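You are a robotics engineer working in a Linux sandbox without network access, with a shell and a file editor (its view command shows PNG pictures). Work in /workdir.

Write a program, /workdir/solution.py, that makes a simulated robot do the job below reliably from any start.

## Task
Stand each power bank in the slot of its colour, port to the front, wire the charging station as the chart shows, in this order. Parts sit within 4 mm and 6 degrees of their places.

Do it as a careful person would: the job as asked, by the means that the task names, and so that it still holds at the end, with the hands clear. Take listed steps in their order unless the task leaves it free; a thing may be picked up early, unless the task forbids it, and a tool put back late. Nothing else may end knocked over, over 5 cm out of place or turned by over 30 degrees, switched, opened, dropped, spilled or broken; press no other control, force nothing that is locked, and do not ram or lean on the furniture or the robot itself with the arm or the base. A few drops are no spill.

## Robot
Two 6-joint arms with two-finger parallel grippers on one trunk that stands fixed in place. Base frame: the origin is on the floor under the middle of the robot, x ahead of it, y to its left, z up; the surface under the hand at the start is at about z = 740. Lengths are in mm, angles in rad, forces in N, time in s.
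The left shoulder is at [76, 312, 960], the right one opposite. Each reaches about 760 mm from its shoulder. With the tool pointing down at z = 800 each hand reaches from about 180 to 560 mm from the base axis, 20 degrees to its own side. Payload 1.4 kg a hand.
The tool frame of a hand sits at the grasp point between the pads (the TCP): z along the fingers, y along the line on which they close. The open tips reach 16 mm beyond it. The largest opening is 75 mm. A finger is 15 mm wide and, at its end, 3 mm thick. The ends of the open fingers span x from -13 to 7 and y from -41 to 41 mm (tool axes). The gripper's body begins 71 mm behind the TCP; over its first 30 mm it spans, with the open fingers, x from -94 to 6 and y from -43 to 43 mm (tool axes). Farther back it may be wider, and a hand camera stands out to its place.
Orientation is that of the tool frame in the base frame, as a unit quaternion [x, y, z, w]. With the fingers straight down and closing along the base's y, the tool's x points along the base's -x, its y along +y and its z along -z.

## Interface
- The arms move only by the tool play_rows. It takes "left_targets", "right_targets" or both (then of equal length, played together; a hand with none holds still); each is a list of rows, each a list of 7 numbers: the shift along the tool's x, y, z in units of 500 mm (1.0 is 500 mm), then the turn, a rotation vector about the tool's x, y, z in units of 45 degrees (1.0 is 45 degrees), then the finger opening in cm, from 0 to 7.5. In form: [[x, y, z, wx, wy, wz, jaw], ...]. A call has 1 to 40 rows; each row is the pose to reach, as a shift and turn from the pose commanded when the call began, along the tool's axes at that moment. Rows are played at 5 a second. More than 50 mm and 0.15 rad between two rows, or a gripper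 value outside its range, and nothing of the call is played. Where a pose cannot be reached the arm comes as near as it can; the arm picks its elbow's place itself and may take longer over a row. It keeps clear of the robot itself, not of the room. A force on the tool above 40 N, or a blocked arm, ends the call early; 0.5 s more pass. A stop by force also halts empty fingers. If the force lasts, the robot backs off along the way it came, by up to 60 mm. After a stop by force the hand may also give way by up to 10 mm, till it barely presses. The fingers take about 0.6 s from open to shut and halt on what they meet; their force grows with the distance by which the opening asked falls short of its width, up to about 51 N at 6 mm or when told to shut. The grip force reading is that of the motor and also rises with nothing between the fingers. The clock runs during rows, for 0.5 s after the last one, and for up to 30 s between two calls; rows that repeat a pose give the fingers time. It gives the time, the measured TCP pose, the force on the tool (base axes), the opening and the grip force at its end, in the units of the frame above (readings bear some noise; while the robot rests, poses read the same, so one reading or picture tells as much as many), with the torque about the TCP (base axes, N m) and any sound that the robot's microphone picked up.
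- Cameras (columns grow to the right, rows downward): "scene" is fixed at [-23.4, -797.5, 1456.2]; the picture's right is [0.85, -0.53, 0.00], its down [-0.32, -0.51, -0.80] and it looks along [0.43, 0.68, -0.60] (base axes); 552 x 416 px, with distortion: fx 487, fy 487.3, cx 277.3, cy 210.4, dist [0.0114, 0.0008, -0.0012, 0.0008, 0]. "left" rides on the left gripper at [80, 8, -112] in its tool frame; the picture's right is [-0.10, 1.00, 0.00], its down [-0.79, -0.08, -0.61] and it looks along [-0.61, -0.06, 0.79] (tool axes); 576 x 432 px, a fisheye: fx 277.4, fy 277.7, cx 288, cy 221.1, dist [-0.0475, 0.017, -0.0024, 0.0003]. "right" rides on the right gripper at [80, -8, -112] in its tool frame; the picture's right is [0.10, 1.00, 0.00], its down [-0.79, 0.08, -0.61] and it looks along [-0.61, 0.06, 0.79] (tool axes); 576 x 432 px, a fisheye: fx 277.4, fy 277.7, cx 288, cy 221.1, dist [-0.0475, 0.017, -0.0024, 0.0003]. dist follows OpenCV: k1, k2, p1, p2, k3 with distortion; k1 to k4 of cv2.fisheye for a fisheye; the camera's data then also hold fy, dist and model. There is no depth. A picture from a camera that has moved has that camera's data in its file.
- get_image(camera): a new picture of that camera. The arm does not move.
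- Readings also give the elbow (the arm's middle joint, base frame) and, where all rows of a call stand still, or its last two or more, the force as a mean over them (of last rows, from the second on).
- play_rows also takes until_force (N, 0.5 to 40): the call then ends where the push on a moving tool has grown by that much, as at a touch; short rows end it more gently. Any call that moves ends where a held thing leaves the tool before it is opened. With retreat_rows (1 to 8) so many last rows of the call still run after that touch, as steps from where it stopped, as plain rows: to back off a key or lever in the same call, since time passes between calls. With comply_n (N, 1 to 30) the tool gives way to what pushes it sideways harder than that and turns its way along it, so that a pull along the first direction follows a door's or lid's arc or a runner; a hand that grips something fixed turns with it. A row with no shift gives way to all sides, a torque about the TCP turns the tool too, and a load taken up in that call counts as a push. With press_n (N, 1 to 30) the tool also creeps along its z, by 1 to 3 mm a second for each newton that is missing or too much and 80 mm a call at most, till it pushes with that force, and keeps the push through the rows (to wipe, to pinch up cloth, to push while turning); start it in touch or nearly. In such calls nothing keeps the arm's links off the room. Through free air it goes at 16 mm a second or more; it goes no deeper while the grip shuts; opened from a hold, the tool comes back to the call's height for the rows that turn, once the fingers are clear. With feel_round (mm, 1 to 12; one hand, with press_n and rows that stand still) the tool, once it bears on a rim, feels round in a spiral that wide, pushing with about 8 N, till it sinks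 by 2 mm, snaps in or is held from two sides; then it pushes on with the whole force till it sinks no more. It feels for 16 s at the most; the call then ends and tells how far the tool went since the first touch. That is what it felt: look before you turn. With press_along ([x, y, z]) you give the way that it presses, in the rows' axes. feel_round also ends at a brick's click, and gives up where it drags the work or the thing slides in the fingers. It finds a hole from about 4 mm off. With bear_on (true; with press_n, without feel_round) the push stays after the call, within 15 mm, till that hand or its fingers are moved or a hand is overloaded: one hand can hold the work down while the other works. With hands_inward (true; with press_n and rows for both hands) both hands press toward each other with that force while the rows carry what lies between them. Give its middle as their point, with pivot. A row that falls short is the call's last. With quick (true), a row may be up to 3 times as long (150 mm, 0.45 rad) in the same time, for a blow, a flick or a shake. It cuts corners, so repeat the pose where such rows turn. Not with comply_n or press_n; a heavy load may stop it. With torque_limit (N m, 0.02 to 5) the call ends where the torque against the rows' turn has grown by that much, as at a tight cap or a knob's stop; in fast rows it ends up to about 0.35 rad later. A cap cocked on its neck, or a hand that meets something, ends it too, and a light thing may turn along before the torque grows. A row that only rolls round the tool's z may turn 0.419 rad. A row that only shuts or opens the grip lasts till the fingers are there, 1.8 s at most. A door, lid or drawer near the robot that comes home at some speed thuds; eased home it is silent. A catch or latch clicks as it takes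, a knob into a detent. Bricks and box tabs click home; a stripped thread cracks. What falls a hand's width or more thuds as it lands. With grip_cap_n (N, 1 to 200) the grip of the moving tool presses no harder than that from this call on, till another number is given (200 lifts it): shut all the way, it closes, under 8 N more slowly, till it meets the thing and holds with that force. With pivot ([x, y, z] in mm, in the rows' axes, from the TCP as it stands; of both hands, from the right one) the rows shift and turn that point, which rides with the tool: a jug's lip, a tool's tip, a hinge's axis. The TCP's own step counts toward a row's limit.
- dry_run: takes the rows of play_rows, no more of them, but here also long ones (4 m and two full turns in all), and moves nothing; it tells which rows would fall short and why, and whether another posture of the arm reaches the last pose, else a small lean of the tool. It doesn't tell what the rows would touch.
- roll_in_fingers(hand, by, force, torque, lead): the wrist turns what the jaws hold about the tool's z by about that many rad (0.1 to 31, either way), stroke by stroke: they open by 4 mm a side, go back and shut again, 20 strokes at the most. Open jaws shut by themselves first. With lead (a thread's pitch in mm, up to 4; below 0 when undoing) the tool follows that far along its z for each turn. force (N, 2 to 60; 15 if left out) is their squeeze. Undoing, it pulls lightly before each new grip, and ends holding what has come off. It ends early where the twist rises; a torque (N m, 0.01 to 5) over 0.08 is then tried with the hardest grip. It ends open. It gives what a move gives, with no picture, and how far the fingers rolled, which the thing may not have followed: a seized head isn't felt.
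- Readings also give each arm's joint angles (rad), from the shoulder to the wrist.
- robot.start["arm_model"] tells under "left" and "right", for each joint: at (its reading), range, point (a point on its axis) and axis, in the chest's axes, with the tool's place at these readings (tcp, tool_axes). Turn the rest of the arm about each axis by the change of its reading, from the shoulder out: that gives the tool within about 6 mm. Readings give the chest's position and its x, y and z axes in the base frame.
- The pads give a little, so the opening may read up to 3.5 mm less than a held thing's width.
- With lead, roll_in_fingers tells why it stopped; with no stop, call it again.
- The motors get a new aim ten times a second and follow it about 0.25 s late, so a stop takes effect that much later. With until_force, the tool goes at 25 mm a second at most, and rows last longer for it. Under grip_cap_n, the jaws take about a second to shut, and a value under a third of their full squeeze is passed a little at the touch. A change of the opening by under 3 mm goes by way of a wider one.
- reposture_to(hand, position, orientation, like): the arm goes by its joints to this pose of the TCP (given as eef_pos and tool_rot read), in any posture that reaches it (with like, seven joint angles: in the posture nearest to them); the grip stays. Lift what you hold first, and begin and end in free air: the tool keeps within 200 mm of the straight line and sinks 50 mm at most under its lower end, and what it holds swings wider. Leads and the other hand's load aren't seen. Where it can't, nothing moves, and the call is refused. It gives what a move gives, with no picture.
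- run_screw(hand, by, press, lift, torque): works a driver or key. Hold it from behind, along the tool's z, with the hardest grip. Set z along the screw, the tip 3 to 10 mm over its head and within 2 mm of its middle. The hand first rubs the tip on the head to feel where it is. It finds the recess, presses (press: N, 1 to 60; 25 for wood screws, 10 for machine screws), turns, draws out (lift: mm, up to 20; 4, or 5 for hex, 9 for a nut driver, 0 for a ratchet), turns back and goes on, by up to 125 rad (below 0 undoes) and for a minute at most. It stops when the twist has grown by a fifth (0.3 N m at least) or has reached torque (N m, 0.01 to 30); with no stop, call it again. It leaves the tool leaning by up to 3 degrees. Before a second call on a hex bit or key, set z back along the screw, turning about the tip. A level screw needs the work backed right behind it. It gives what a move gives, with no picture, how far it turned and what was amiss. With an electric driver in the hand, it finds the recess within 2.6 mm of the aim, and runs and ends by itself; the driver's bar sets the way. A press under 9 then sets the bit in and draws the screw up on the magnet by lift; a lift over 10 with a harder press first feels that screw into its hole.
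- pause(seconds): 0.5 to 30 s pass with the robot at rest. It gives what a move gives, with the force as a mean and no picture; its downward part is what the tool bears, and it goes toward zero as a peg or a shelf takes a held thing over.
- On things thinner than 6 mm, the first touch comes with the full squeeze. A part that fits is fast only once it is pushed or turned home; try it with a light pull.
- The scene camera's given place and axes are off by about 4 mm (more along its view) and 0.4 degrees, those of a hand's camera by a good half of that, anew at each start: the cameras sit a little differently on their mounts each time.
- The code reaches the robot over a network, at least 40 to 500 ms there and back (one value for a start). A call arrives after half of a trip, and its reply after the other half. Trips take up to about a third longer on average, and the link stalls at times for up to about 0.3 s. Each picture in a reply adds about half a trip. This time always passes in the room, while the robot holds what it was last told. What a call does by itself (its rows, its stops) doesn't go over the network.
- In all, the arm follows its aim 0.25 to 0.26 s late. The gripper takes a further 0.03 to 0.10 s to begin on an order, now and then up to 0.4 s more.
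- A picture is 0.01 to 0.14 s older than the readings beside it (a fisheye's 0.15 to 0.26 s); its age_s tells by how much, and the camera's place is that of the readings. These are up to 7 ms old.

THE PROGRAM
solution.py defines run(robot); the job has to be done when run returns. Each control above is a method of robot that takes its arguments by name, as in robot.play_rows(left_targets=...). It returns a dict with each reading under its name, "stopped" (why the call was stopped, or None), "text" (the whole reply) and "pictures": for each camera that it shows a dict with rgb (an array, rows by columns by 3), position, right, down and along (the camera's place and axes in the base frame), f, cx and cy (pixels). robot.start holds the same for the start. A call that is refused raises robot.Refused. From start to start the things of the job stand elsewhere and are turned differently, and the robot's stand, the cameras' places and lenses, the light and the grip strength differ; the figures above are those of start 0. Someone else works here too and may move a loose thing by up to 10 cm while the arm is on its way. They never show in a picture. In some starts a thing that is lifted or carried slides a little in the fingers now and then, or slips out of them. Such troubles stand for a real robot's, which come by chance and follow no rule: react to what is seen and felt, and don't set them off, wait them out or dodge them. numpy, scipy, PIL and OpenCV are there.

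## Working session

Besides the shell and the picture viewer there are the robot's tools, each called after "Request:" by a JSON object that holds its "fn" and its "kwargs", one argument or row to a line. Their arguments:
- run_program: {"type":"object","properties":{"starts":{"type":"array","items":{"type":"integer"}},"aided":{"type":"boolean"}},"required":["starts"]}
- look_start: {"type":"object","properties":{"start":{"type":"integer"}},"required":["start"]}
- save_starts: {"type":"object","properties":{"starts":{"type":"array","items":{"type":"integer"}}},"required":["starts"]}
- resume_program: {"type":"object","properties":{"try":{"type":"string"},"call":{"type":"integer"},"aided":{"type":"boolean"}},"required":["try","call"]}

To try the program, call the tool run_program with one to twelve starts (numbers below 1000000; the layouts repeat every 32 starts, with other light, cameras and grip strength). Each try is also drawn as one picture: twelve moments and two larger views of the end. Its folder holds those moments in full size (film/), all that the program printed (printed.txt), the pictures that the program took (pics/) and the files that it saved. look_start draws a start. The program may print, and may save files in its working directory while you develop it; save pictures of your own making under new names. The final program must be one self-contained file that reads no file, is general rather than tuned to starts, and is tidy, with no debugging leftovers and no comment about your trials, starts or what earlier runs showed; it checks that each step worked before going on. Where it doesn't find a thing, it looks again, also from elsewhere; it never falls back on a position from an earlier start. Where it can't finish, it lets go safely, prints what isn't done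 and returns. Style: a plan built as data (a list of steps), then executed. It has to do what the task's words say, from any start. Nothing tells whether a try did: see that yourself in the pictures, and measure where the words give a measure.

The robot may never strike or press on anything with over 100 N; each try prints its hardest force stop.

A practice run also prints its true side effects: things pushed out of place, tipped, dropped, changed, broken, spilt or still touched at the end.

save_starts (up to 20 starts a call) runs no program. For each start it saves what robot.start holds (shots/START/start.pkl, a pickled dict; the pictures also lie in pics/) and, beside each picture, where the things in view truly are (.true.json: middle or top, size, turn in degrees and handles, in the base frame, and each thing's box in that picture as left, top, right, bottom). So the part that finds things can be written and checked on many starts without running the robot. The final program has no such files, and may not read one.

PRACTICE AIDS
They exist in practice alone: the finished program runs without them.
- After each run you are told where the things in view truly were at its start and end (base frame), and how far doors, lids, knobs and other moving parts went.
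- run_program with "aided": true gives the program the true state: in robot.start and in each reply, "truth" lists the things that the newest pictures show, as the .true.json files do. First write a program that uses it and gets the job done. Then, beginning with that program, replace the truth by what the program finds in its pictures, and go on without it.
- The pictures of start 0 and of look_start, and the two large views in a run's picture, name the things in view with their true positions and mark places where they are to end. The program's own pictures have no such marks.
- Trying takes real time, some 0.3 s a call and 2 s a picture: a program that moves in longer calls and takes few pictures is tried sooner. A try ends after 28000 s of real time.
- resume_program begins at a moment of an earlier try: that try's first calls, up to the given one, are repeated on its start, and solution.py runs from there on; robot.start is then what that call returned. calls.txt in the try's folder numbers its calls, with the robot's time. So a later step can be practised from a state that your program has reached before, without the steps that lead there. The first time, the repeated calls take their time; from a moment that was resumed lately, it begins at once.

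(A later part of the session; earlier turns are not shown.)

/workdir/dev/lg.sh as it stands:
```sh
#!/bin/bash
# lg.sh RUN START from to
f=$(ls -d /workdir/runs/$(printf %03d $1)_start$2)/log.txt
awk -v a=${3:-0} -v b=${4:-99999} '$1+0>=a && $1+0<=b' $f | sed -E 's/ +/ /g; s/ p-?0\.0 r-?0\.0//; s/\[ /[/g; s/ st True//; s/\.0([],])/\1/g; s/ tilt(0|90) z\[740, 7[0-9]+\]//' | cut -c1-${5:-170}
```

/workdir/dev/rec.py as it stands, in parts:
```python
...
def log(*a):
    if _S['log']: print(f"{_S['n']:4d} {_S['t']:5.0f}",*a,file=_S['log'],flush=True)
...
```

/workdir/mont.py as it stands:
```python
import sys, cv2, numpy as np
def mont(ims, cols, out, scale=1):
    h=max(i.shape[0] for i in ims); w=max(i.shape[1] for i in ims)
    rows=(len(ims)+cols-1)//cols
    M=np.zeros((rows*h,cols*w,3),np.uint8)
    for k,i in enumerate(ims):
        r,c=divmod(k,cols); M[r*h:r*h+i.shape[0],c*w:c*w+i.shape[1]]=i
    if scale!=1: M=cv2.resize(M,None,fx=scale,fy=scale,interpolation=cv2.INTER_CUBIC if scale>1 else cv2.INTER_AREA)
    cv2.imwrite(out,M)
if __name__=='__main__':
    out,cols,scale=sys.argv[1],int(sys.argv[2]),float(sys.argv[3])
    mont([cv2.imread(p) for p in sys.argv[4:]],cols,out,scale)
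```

View /workdir/v/a.png

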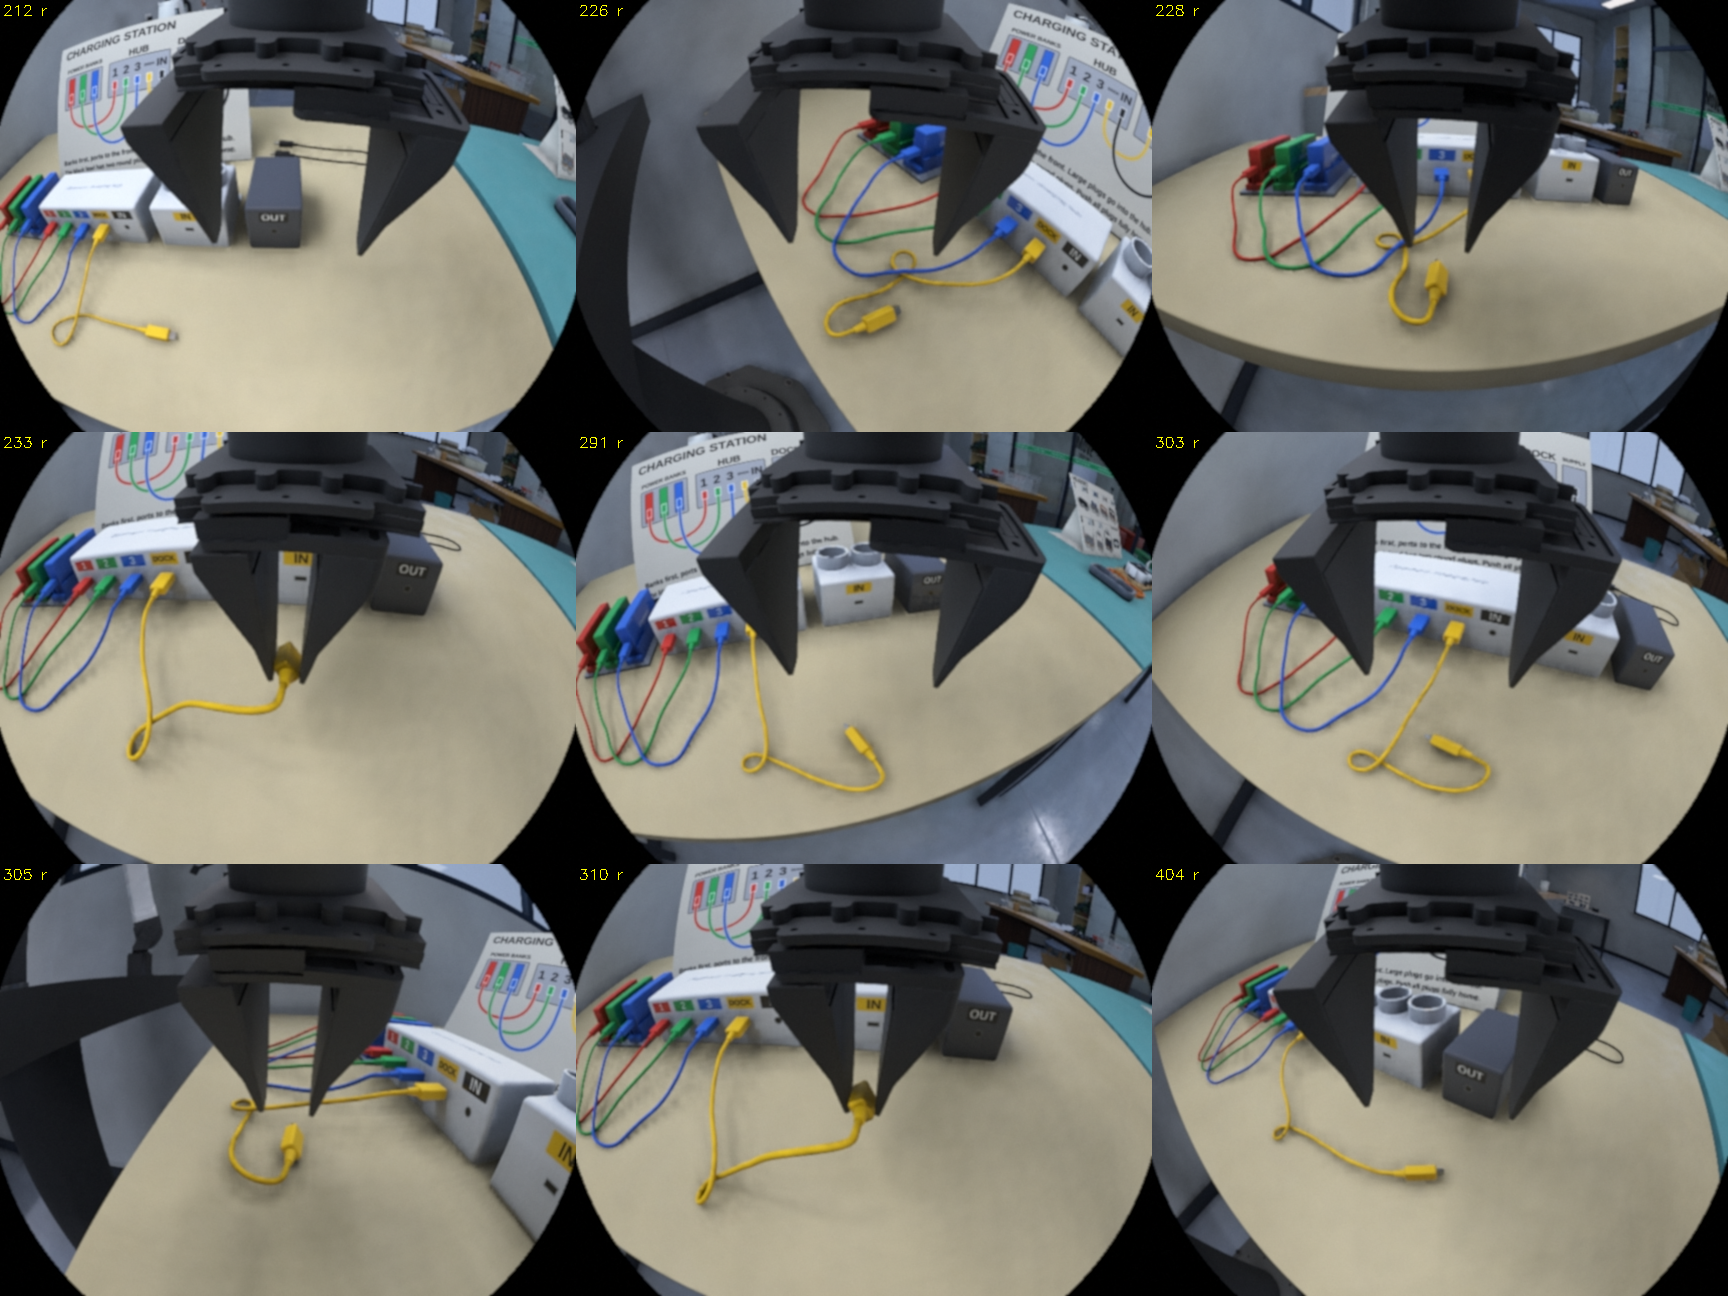

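```bash
cd /workdir && dev/lg.sh 22 37 191 385 165 | awk '!/AFTER False/ && !/STOPPED.*blocked/' | grep -v "look \[" | awk '!(/stroke miss/ && ($1>274 && $1<334))' | head -120
```

```text
 191 443 === connect yellow large plug hub DOCK
 193 449 found yellow small plug [-48.9 -271.6 4.6] h73.6 220 turn -74 | true small [410, -313, 744] h73
 193 449 found yellow large plug [-10.4 -283. 4.6] h75.8 231 turn -76 | true large [449, -323, 744] h74
 195 454 see_again True [-10.9 -282.8 4.9] h74.3 fit 0.91/49 | true large [449, -323, 744] h74
 195 454 close_on right yellow large plug [442.7 -339.2 744.1] yaw42 lean-40 roll0 open 42 cost 3.4
 196 458 stroke miss [-1.6 -0.4 1.1] F [-6.7, -0.7, 5.3]
 197 459 shut 16.4
 198 461 holding 14.9 hold [6.2 0. -5.5] h-0.0 p39.3 r-0.0
 198 461 lose yellow small plug [-49. -272.]
 200 467 see_held True fit 1.00/16 change [1.5 -0. 0.5 0. 0.6 -0. ] open 14.9
 203 474 stroke miss [1.5 -1.7 -2.1] F [-4.6, -1.8, 2.6]
 203 474 TOUCH large hub DOCK [1.6 -1.4 -2.4] -1.7
 205 481 HEARD snap
 205 481 AFTER True [7.46 -0.92 1.17]
 205 481 release yellow large plug [-13.5 -38.8 32.9] h-0.4 p-0.8 r0.5
 208 485 === connect yellow small plug dock
 210 489 found yellow small plug [-87.5 -177.6 6.7] h-64.7 p-0.0 r90.0 282 turn 65 | true small [372, -217, 746] h-68
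 212 495 see_again True [-86.7 -179.1 6.6] h-63.5 p-0.0 r90.0 fit 0.97/43 | true small [372, -217, 746] h-68
 212 495 close_on right yellow small plug [370.5 -230.9 743.2] yaw-66 lean-33 roll-0 open 23 cost 0.0
 213 498 stroke miss [-0.6 -0.4 1.4] F [-1.2, 3, 8]
 214 500 shut 8.0
 215 502 holding 8.0 hold [1.4 0. 1.3] h0.0 p33.2 r90.0
 215 502 rest yellow small plug [-170. -102. 15.6] h90.0 p-0.0 r140.0 [289.2 -152. 754.3] yaw88 lean-33 roll50
 217 513 release yellow small plug [-170.2 -100.7 39.5] h90.1 p-0.2 r140.3
 222 522 found yellow small plug [-173.6 -88.1 4.7] h-54.7 266 turn 55 | true small [285, -128, 748] h125
 224 529 see_again True [-172.7 -90.6 8.4] h-54.9 fit 0.79/36 | true small [285, -128, 748] h125
 224 529 close_on right yellow small plug [287.9 -139.3 747. ] yaw-57 lean-33 roll-0 open 27 cost 0.0
 225 532 stroke miss [0. -1.3 -1.5] F [-2.5, 1.2, 5.4]
 226 534 shut 8.2
 227 536 holding 8.2 hold [1. 0. 2.5] h-0.0 p32.8 r90.0
 227 536 rest yellow small plug [-104. -80. 15.6] h120.0 p-0.0 r40.0 [359. -130.7 753.7] yaw118 lean-33 roll-50
 227 536 TROUBLE in move : no clear way for the right arm
 227 536 recover
 228 537 shut 8.2
 228 537 rest yellow small plug [-104. -80. 15.6] h120.0 p-0.0 r40.0 [359. -130.7 753.7] yaw118 lean-33 roll-50
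 228 537 TROUBLE in move : no clear way for the right arm
 228 537 lose yellow small plug [-185. -73.]
 229 539 === connect yellow small plug dock
 231 543 found yellow small plug [-170. -108. 4.7] h-51.3 288 turn 51 | true small [286, -146, 748] h129
 233 548 see_again True [-170.9 -108.8 7.9] h-51.0 fit 0.81/39 | true small [286, -146, 748] h129
 233 548 close_on right yellow small plug [289. -157.5 746. ] yaw-53 lean-28 roll-0 open 27 cost 0.2
 234 549 SHORT right hand out of reach, approached as far as the arm can: row 1 (row 1: the arm would meet the robot's body; short by 4.0 mm and 0.017 rad)
 236 551 TROUBLE in stroke : the right arm fell short
 236 551 recover
 236 551 === connect yellow small plug dock
 238 558 found yellow small plug [-172.1 -106.5 4.8] h-49.6 235 turn 50 | true small [286, -146, 748] h129
 238 558 rake yellow small plug right [-4.6 -2.9 -15. ] yaw32 lean20 roll0 hook 65 step [59. 19. 0.]
 240 562 see_again True [-173. -108.7 5. ] h-50.4 fit 0.89/48 | true small [286, -146, 748] h129
 240 562 lose yellow small plug [-138. -96.]
 241 565 stroke miss [0.3 0.9 3.3] F [3.2, -0.7, 8.1]
 242 568 rub miss [-8.8 -6. 3.2] F [-5, -2.2, 3.9]
 245 574 found yellow small plug [-154.2 -99.5 4.9] h-48.3 272 turn 48 | true small [304, -139, 748] h131
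 245 574 rake yellow small plug right [-4.7 -2.8 -15. ] yaw31 lean20 roll0 hook 45 step [57. 20. 0.]
 247 578 see_again True [-155.8 -101.2 4.8] h-48.6 fit 0.91/50 | true small [304, -139, 748] h131
 247 578 lose yellow small plug [-122. -88.]
 248 582 stroke miss [-1.4 0.9 2.7] F [1.6, -0.2, 7.8]
 249 584 rub miss [-6.3 -3.7 3. ] F [-5.2, -2.4, 2.8]
 252 590 found yellow small plug [-101.1 -85.4 5. ] h-16.1 289 turn 16 | true small [354, -125, 748] h162
 254 594 see_again True [-97.2 -86.7 4.4] h-17.8 fit 0.77/37 | true small [354, -125, 748] h162
 254 594 close_on right yellow small plug [362.9 -138.7 742.6] yaw-20 lean-33 roll0 open 27 cost 0.0
 255 597 stroke miss [-1.4 1.3 1.6] F [-3, 1.5, 10.5]
 256 599 shut 8.0
 257 601 holding 8.0 hold [0.9 0. -1.3] h0.0 p33.2 r90.0
 257 601 rest yellow small plug [-170. 30. 15.6] h60.0 p-0.0 r140.0 [295.2 -21.1 755.5] yaw58 lean-33 roll50
 259 610 release yellow small plug [-170.6 29.7 13.7] h60.3 p-0.1 r140.0
 264 618 found yellow small plug [-151.8 19.5 5. ] h27.9 246 turn -28 | true small [307, -21, 744] h28
 266 622 see_again True [-151.9 16.4 4.6] h21.0 fit 0.89/44 | true small [307, -24, 744] h20
 266 622 close_on right yellow small plug [312.3 -34.2 742.5] yaw34 lean-28 roll0 open 31 cost 1.8
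 267 626 stroke miss [-1.3 -0.1 1.2] F [-4, -5, 6.8]
 268 627 shut 11.8
 269 629 holding 11.8 hold [-0.1 0. 0.8] h0.0 p28.3 r-0.0
 271 632 see_held True fit 0.99/16 change [-2.2 -0. -0.4 -0. -0.6 0. ] open 11.8
 274 640 stroke miss [-0.4 1.4 -1.6] F [-4.1, -0.4, 1.2]
 274 640 TOUCH small dock [-0.5 1.7 -1.9] -1.9
 282 654 TOUCH small dock [0.6 0.7 -2.3] -2.3
 290 670 TOUCH small dock [0.1 0.8 -1.1] -1.1
 298 685 TOUCH small dock [0.4 0.1 -1.3] -1.3
 306 700 TOUCH small dock [0.8 0.8 -0.1] -0.1
 314 715 TOUCH small dock [-1. -0.9 -2.4] -2.4
 324 732 see_held True fit 1.00/16 change [-0.1 -0. -0. -0. 0.4 0. ] open 11.8
 327 739 TOUCH small dock [0.5 0.8 -1.1] -0.8
 334 751 TROUBLE in push_in : the yellow small plug has slid in the fingers
 334 751 recover
 335 752 shut 11.8
 336 754 rest yellow small plug [-82. -36. 5.] h90.0 [381.2 -85.4 744. ] yaw88 lean-28 roll0
 338 763 release yellow small plug [-83.5 -35.3 5. ] h90.2 p0.1 r0.4
 341 768 === connect yellow small plug dock
 343 771 found yellow small plug [-80.6 -32.1 5. ] h97.1 233 turn -97 | true small [380, -73, 744] h98
 345 775 see_again False [-80.6 -32.1 5. ] h97.1 fit 0.46/23 | true small [380, -73, 745] h98
 347 781 found yellow small plug [-80.4 -31.1 5.1] h97.9 233 turn -98 | true small [380, -73, 744] h98
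 349 787 see_again True [-79. -30.9 5.1] h91.0 fit 0.43/22 | true small [380, -73, 744] h98
 349 787 close_on right yellow small plug [384.2 -85.3 743.3] yaw89 lean-33 roll0 open 27 cost 0.0
 350 791 stroke miss [6.9 1.2 2.2] F [0.1, -1.5, 3.9]
 351 795 stroke miss [3.5 0.8 0.9] F [0.3, -2.6, 7.6]
 352 796 shut 2.3
 354 800 NO GRIP
 356 805 found yellow small plug [-86. -8.3 5.1] h103.9 234 turn -104 | true small [374, -50, 744] h103
 358 810 see_again True [-86.1 -6.6 4. ] h103.1 fit 0.83/38 | true small [374, -50, 744] h103
 358 810 close_on right yellow small plug [378.2 -60.7 742.1] yaw101 lean-33 roll-0 open 27 cost 0.0
 359 814 stroke miss [0.4 2. 3.4] F [-0.4, -0.9, 6.1]
 360 815 STOPPED stopped in row 1 (right hand): the force on the tool passed its limit at 40 N (the readings are from after the stop); the commanded pose is now the 
 362 817 TROUBLE in grip : stopped in row 1 (right hand): the force on the tool passed its limit at 40 N (the readings are from after the stop); the commanded pose i
 362 817 recover
 362 817 === connect yellow small plug dock
 366 824 found yellow small plug [-74.5 -5.1 5. ] h85.2 300 turn -85 | true small [385, -40, 744] h83
 368 828 see_again True [-74.4 0.3 5.4] h84.3 fit 0.83/37 | true small [385, -40, 744] h83
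 368 828 close_on right yellow small plug [390. -54.3 743.6] yaw82 lean-33 roll-0 open 27 cost 0.0
 369 831 stroke miss [0.6 0.7 0.3] F [-3.6, -3, 4.3]
 370 833 shut 11.8
 371 835 holding 11.8 hold [-0.4 0. 0.8] h-0.0 p33.2 r-0.0
 372 840 HEARD pop
 373 840 see_held False fit 0.38/6 change [0. 0. 0. 0. 0. 0.] open 11.8
 376 847 stroke miss [-6.1 -3. -5.2] F [-5, -0.4, 0.4]
 376 847 TOUCH small dock [-6. -3.3 -5.9] -7.8
 378 854 stroke miss [-0.3 -1. -3.1] F [-4.9, -0.7, 0.4]
 378 854 TOUCH small dock [-0.3 0.1 -1.5] -1.5
 380 860 HEARD snap
 382 861 AFTER True [7.68 -0.51 -1.7 ]
 382 861 release yellow small plug [-11.3 -165.4 30.1] h-0.2 p-0.6 r-0.2
 385 866 === connect black round plug hub IN
```

```bash
cd /workdir && python3 dev/pv.py 22_37 4 0.75 - 208-272 341-372 453
```

```text
(no output)
```

View /workdir/v/a.png

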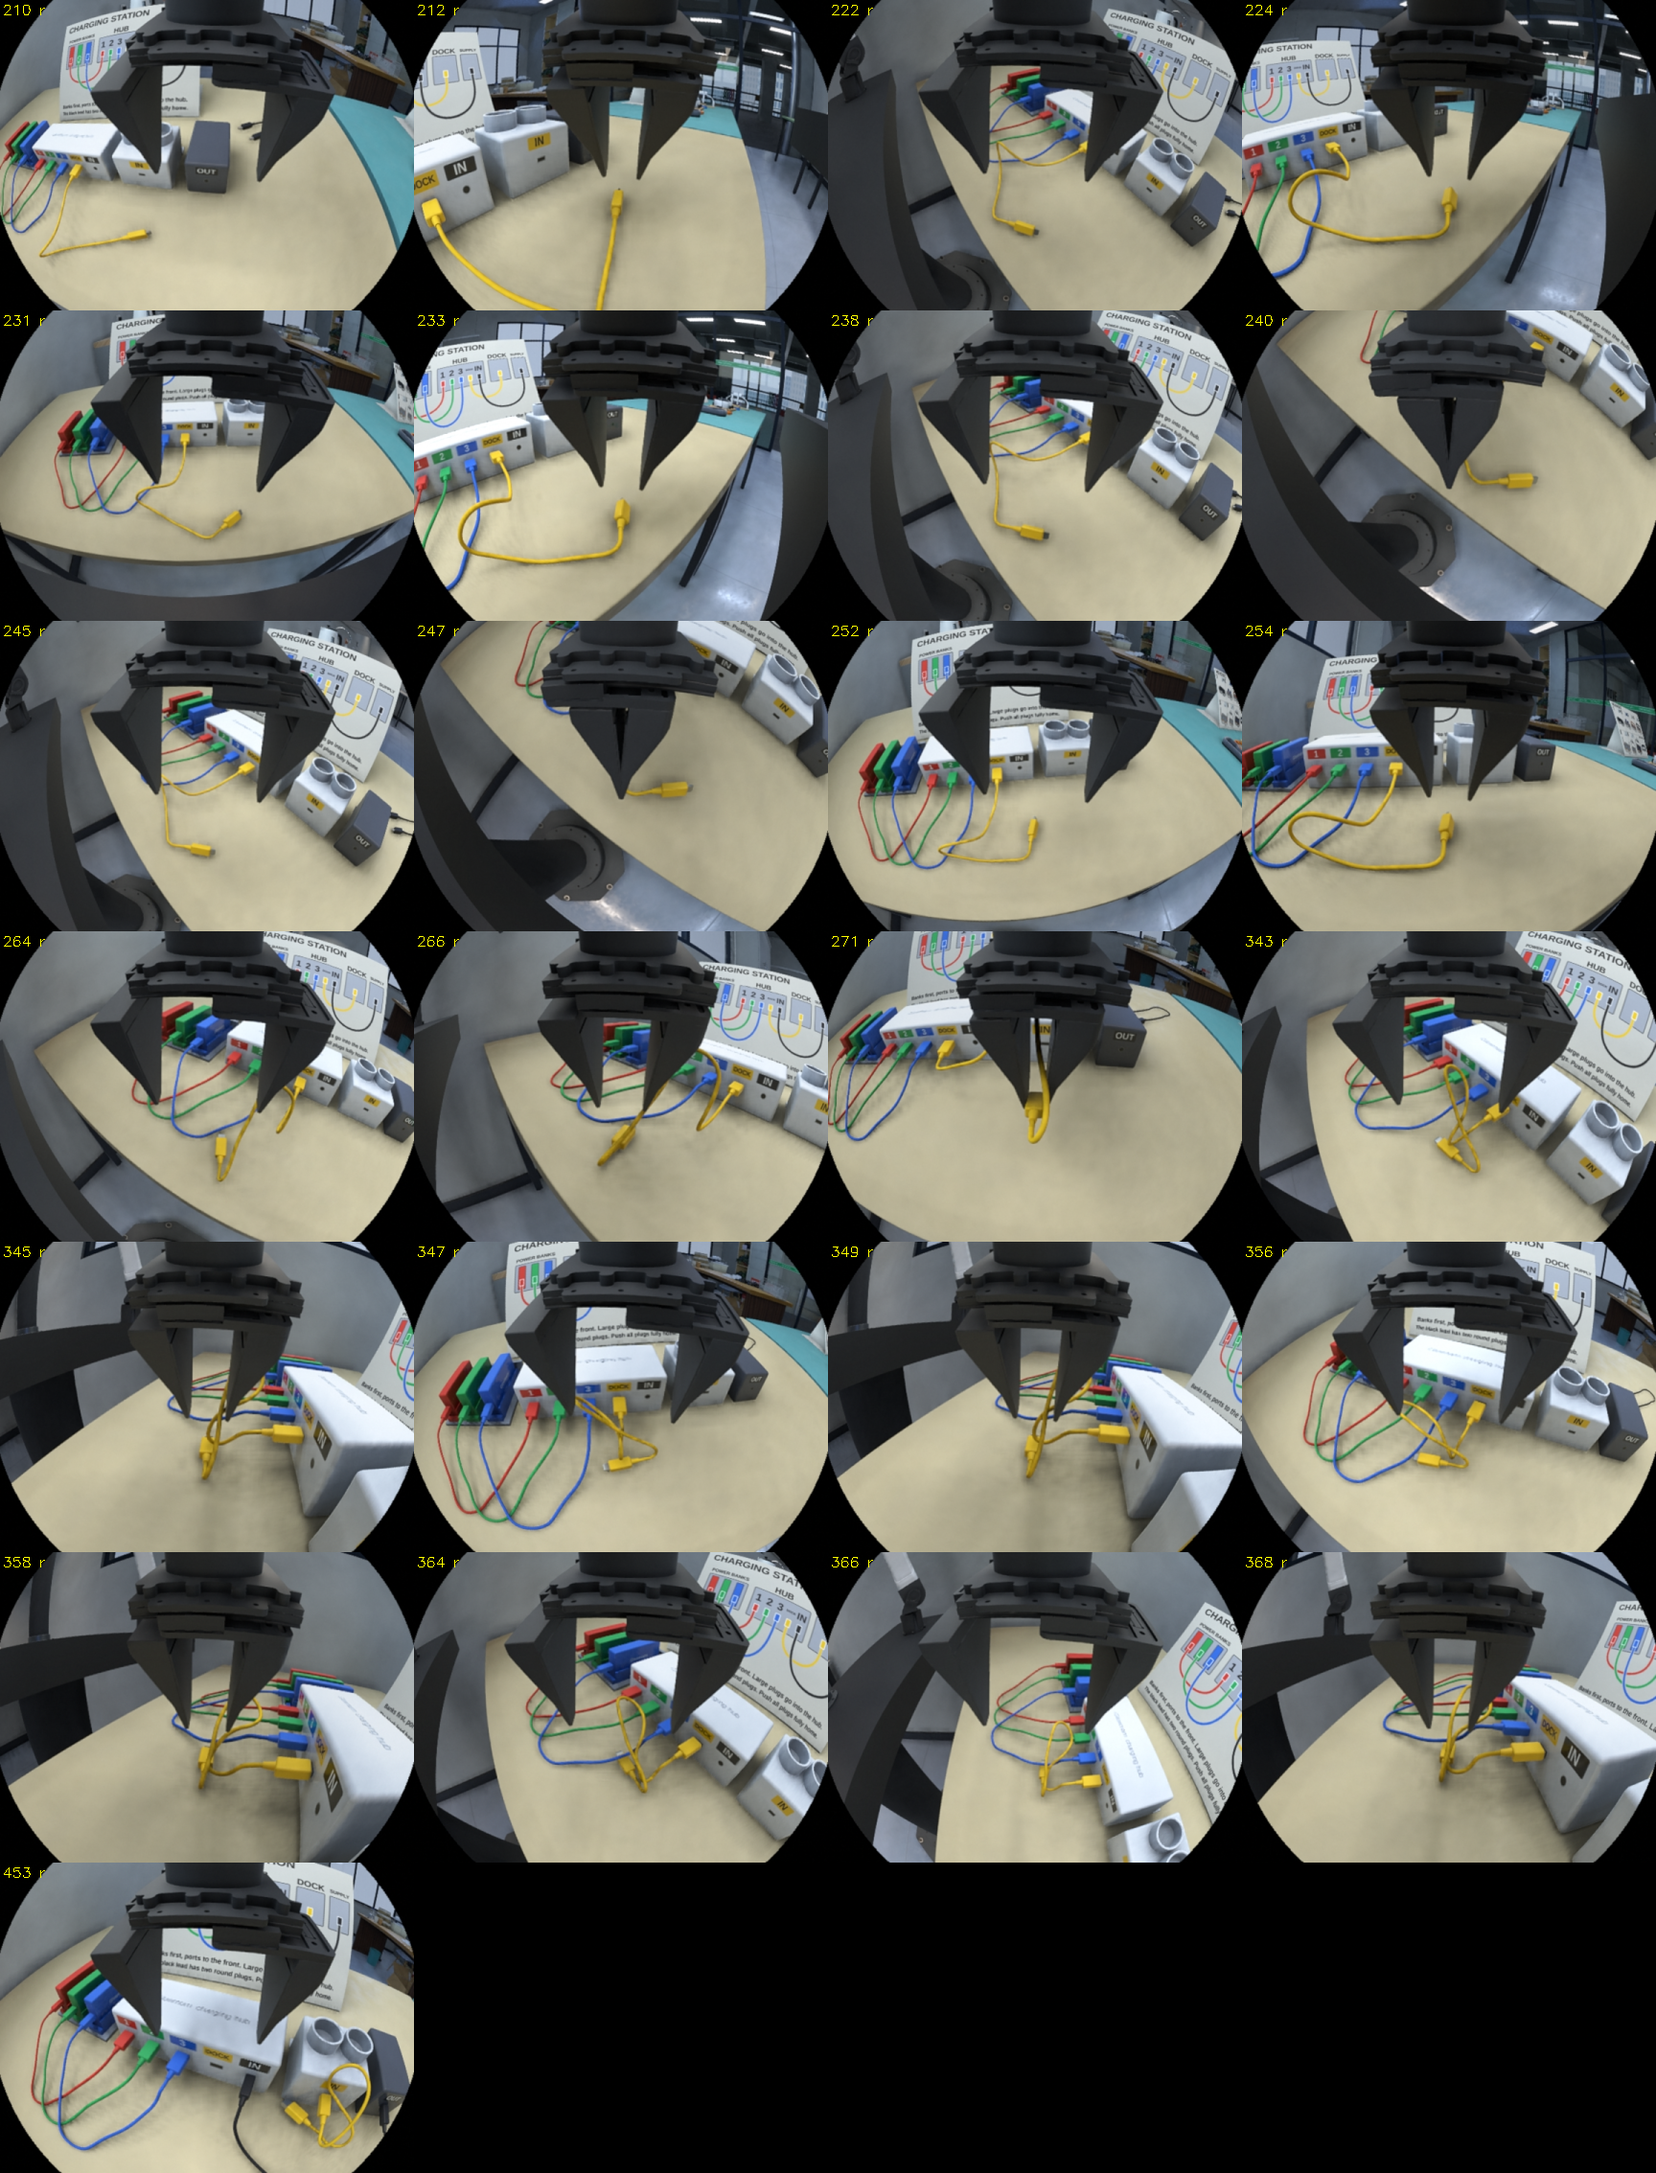

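```bash
cd /workdir && cat > dev/st.py <<'E'
import sys,glob,re
# per lead: first plug, lay?, where the second was first found, regrips
for d in sorted(sum([glob.glob(f'/workdir/runs/{int(r):03d}_start*') for r in sys.argv[1:]],[])):
    try: L=open(d+'/log.txt').read().split('\n')
    except: continue
    segs=[];cur=None
    for l in L:
        if '===' in l:
            cur=dict(head=l.split('===')[1].strip(),lines=[]); segs.append(cur)
        elif cur: cur['lines'].append(l)
    by={}
    for s in segs:
        if s['head'].startswith('connect'): by.setdefault(s['head'].split()[1],[]).append(s)
    for ink,ss in by.items():
        first=[];second=[];done=0;kind=''
        for s in ss:
            for l in s['lines']:
                (first if not done else second).append(l)
                if 'AFTER True' in l: done+=1
        def cnt(ls): return ''.join('R' if ' rest ' in l else 'K' if ' rake ' in l else 'L' if ' lay ' in l else 'T' if 'TROUBLE' in l else 'N' if 'NO GRIP' in l else '.' if 'TOUCH' in l else '' for l in ls)
        k=[l for l in first if 'TOUCH' in l]; k=k[-1].split('TOUCH')[1].split('[')[0].strip() if k else ''
        f=[l for l in second if ' found ' in l]
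        f=re.sub(r'\s+',' ',f[0].split('plug')[1].split('|')[0]).replace('p0.0 ','').replace('p-0.0 ','').replace('r-0.0','').replace('r0.0','') if f else ''
        f=re.sub(r'\.\d','',f)
        o=[l.split('shut')[1].strip() for l in second if ' shut ' in l]
        print(f"{d.split('/')[-1].replace('_start',' '):7s} {ink:6s} {k:17s} {cnt(first):8s} | {f:40s} {cnt(second)[:16]:16s} {' '.join(o[:4])}")
E
python3 dev/st.py 18 19 20 22 | sort -k3,3 -s
```

```text
022 4   black  round hub IN      L.       |  [-159 -294 4] h-87  267 turn 88         .                9.8
022 4   blue   small blue bank   KL.      |  [-182 -65 3] h-94  262 turn 94          .                14.8
022 4   green  small green bank  RR.      |  [-153 -76 3] h-92  290 turn 92          .......          14.6
022 4   red    large hub 1       .        |  [-89 256 3. ] h60  297 turn -60         .                11.6
022 4   yellow large hub DOCK    .        |  [-104 -125 3] h-89  289 turn 90         ..               11.8
018 13  black  round hub IN      KL.      |  [-151 -299 4] h-86  268 turn 86         ..               9.9
018 16  black  round hub IN      KRL.     |  [-158 -354 5] h-121  265 turn 122       .                10.1
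020 36  black  round hub IN      L.       |  [-160. -293 4] h-87  266 turn 88        .                9.9
020 39  black  round hub IN      L.       |  [-122 -350 5] h-118  283 turn 118       .                9.9
020 55  black                    KKTTTTTT |                                                           
022 36  black  round hub IN      L.       |  [-159 -295 5] h-86  268 turn 86         R.               9.6 9.6
022 37  black  round hub IN      RL.      |  [-158 -352 6. ] h-100  262 turn 101     R.               9.9 9.9
022 51  black  round hub IN      L.       |  [-135 -297 2] h-78  270 turn 79         ..               9.9
022 55  black  round hub IN      KRL.     |  [-165 -350 7] h-100  266 turn 100       .                9.9
022 60  black  round hub IN      TL.      |  [-156 -292 5] h-86  276 turn 87         .                9.6
018 13  blue   large hub 3       KKTTL... |  [-133 232 3] h70  276 turn -70          .                11.8
018 16  blue   large hub 3       KL.      |  [-151 228 4] h85  265 turn -86          .                11.7
020 36  blue   large hub 3       KTL..    |  [-129 236 3] h65  277 turn -66          ..               11.8
020 39  blue   large hub 3       KL.      |  [-142 233. 4. ] h79  279 turn -80       T.               11.8
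020 55  blue   large hub 3       L.       |  [-166 224 5] h88  272 turn -89          TT.              11.7
022 36  blue   large hub 3       KL.      |  [-150 229 3] h84  265 turn -85          TR.              11.8 11.8 11.8
022 37  blue   large hub 3       L.       |  [-159 225. 4] h86  269 turn -86         .                11.8
022 51  blue   large hub 3       L.       |  [-174 223 2] h92  262 turn -92          .                11.8
022 55  blue   large hub 3       L.       |  [-124 233 5] h62  288 turn -62          .                11.7
022 60  blue   large hub 3       KRL.     |  [-137 248 4] h75  271 turn -75          .                11.8
018 13  green  small green bank  R.       |  [-125 -2 4] h-77  264 turn 77           .                14.8
018 16  green  small green bank  .        |  [-148 68 4] h-74  262 turn 74           .                14.7
020 36  green  small green bank  R..      |  [-104 17 3] h-108  270 turn 108         .                14.7
020 39  green  small green bank  .        |  [-119 17 4. ] h-67  276 turn 68         .                14.8
020 51  green                    RTTTTTT  |                                                           
020 55  green  small green bank  .        |  [-126 -15 5] h-75  264 turn 76          .                14.8
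020 60  green                    RTTTTTT  |                                                           
022 36  green  small green bank  RR.      |  [-159 -74 3] h-92  258 turn 92          .                14.7
022 37  green  small green bank  .        |  [-147 52 4] h-73  295 turn 74           .                14.7
022 51  green  small green bank  R........ |  [-149 -64 3] h-104  250 turn 105        ..               14.9
022 55  green  small green bank  .        |  [-154 69 5] h-74  289 turn 75           .                14.8
022 60  green  small green bank  R.       |  [-93 14. 4] h-62  268 turn 62           .                14.8
018 13  red    large hub 1       ..       |  [-85 248 4] h56  283 turn -56           .                11.8
018 16  red    large hub 1       ..       |  [-91 262 4] h61  280 turn -61           .                11.7
020 36  red    large hub 1       .        |  [-93 258 3] h61  292 turn -61           .                11.8
020 39  red    large hub 1       .        |  [-44 188 4] h24  281 turn -25           .                11.8
020 51  red    large hub 1       ..       |  [-93 263 4] h60  285 turn -60           .                11.8
020 55  red    large hub 1       .        |  [-110 256 4] h65  302 turn -65          ..               11.7
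020 60  red    large hub 1       .        |  [-103 195 4] h54  292 turn -54          .                11.8
022 36  red    large hub 1       .        |  [-91 258 3] h61  293 turn -61           .                11.8
022 37  red    large hub 1       .        |  [-59 244. 4] h44  272 turn -45          .                11.8
022 51  red    large hub 1       ...      |  [-95. 262 4] h63  285 turn -63          .                11.8
022 55  red    large hub 1       .        |  [-110 255 4] h65  304 turn -65          .                11.7
022 60  red    large hub 1       .        |  [-103 195 4] h54  291 turn -54          .                11.8
018 13  yellow large hub DOCK    L.       |  [-130 -322. 3] h-88  275 turn 88        .                11.7
018 16  yellow small dock        .        |  [ -29 -223 4] h-3  270 turn 3           ..               14.7
020 36  yellow large hub DOCK    .        |  [-107 -131 3] h-89  286 turn 89         .                11.8
020 39  yellow large hub DOCK    .        |  [-138 -117 4. ] h-107  289 turn 108     .                11.8
020 55  yellow large hub DOCK    ..       |  [-123 -146. 5] h-95  291 turn 95        .                11.7
022 36  yellow large hub DOCK    .        |  [-107 -131. 4] h-89  288 turn 89        .                11.8
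022 37  yellow large hub DOCK    .        |  [ -87 -177 6] h-64 r90 282 turn 65      RRTRTTKKR....... 8.0 8.2 8.2 8.0
022 51  yellow small dock        .        |  [ -31 -265 2] h-17  270 turn 17         .                14.9
022 55  yellow large hub DOCK    .        |  [-120 -149 7] h-94 r90 285 turn 94      R............... 11.7 13.5 7.8 8.1
022 60  yellow large hub DOCK    ..       |  [-128 -120 4. ] h-103  299 turn 104     .                11.8
```

```bash
cd /workdir && dev/lg.sh 22 51 138 200 150 | awk '!/AFTER False/' | grep -v -E "look \[|stroke miss" ; dev/lg.sh 22 36 108 150 150 | awk '!/AFTER False/' | grep -v -E "look \[|stroke miss"; python3 dev/pv.py 22_51 4 0.75 - 140-165 190-203; cp v/a.png v/b.png;  python3 dev/pv.py 22_36 4 0.75 - 110-156
```

```text
 138 316 === connect green small plug green bank
 143 328 found green large plug [-120.9 -350.7 3.9] h134.2 228 turn -134 | true small [361, -416, 744] h128
 143 328 found green small plug [-151.9 -377.6 3.9] h129.2 224 turn -129 | no truth
 145 332 see_again True [-155.7 -380.4 5. ] h128.8 fit 0.94/43 st False | no truth
 145 332 close_on right green small plug [302.9 -430.6 744.4] yaw-55 lean-33 roll0 open 27 cost 1.5
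 147 337 shut 11.8
 148 338 holding 11.8 hold [0.6 0. 2.1] h-180.0 p-33.2 r0.0
 148 338 rest green small plug [-60. -36. 4.7] h120.0 [417.8 -92. 743.3] yaw-63 lean-33 roll0
 148 338 lose green large plug [-107. -276.]
 150 348 release green small plug [-61.8 -36.9 2.4] h119.8 p0.1 r0.3
 155 358 found green small plug [-65.6 -29.5 3.9] h98.1 231 turn -98 | true small [444, -70, 744] h-82
 159 367 see_again True [-65.5 -27.5 2.9] h98.6 fit 0.99/49 | true small [444, -70, 744] h-82
 159 367 close_on right green small plug [416.1 -80.1 745.5] yaw81 lean-42 roll-7 open 31 cost 3.6
 161 372 shut 11.8
 162 374 holding 11.8 hold [0.4 0. -2.4] h0.0 p41.1 r0.0
 162 374 lose green large plug [-104. -44.]
 164 381 see_held True fit 1.00/16 change [1.8 -0. 0.7 0. 0.9 -0. ] open 11.8
 167 388 TOUCH small green bank [2.7 -2.9 -5.5] -4.4
 169 394 TOUCH small green bank [1. -3.7 -8.4] -8.4
 172 403 STOPPED stopped in row 12 (right hand): the force on the tool passed its limit at 40 N (the readings are from after the stop); the commanded 
 175 408 TOUCH small green bank [1.3 -1. -3.5] -3.5
 178 417 STOPPED stopped in row 9 (right hand): the force on the tool passed its limit at 40 N (the readings are from after the stop); the commanded p
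 181 422 TOUCH small green bank [1.3 -1. -3.5] -3.5
 183 428 TOUCH small green bank [2.4 -0.7 -0.8] -0.8
 184 432 STOPPED stopped in row 11 (right hand): the arm was blocked; the commanded pose is now the measured one
 187 437 TOUCH small green bank [2.1 -0.1 -2.5] -2.5
 191 444 see_held True fit 1.00/16 change [-0.2 -0. -0.1 -0. 0.7 0. ] open 11.8
 194 451 TOUCH small green bank [-0.4 -1.4 -6.4] -6.4
 196 457 TOUCH small green bank [-1.5 3.7 0.3] 0.3
 197 460 HEARD snap
 197 460 AFTER True [6.18 5.78 0.2 ]
 197 460 release green small plug [-12.1 206.4 34.2] h0.1 p-0.7 r0.6
 200 464 === connect green large plug hub 2
 108 246 === connect green small plug green bank
 111 254 found green small plug [-156.3 -303.1 3.7] h122.3 233 turn -122 | true small [354, -344, 744] h123
 111 254 found green large plug [-117.8 -281.1 3.7] h119.4 252 turn -119 | true large [391, -321, 745] h119 tilt87 z[740, 751]
 113 258 see_again True [-155.7 -302.8 3.5] h122.5 fit 0.94/42 | true small [354, -344, 744] h123
 113 258 close_on right green small plug [359.7 -337.4 743.1] yaw-56 lean-33 roll-0 open 27 cost 1.5
 115 263 shut 11.8
 116 265 holding 11.8 hold [-0.5 0. -0.4] h180.0 p-33.0 r-0.0
 116 265 rest green small plug [-104. 8. 4.5] h120.0 [401. -24.4 745.9] yaw-58 lean-33 roll-0
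 116 265 lose green large plug [-116. -237.]
 118 274 release green small plug [-104.9 6.9 4.9] h119.9 p0.3 r0.2
 123 284 found green small plug [-99.7 -0.5 3.8] h116.2 229 turn -116 | true small [410, -42, 744] h-64
 127 294 see_again True [-100.3 1.1 4.5] h115.9 fit 0.96/46 | true small [410, -42, 744] h-64
 127 294 close_on right green small plug [404.8 -32.9 743.7] yaw118 lean-33 roll0 open 27 cost 0.0
 129 299 shut 11.8
 130 301 holding 11.8 hold [1.6 0. -0.9] h0.0 p32.9 r-0.0
 130 301 rest green small plug [-60. 52. 4.5] h60.0 [442.2 18.5 744.8] yaw62 lean-33 roll0
 130 301 lose green large plug [-131. -182.]
 132 307 release green small plug [-60.7 53.3 5.1] h60.0 p-0.2 r-0.1
 137 316 found green large plug [-148.8 -240.8 4. ] h-115.6 374 turn 116 | true large [360, -281, 744] h56
 137 316 found green small plug [-62.8 49.6 4. ] h88.6 230 turn -89 | true small [446, 8, 744] h-93
 140 329 see_again True [-62.9 51. 4.1] h87.3 fit 0.97/54 | true small [446, 8, 744] h-93
 140 329 close_on left green small plug [440.6 18.1 743.4] yaw59 lean-33 roll0 open 38 cost 3.0
 142 334 shut 11.8
 143 336 holding 11.8 hold [0.5 0. -1.7] h-0.0 p33.2 r-0.0
 143 336 lose green large plug [-117. -45.]
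 145 341 see_held True fit 0.99/16 change [5.8 0. 1.3 -0. 1.7 0. ] open 11.8
 148 348 TOUCH small green bank [0.2 0.6 -2.5] -2.3
 149 352 HEARD snap
 149 352 AFTER True [4.45 2.32 0.52]
 149 352 release green small plug [-13.8 202.3 34.7] h0.2 p0.0 r0.3
```

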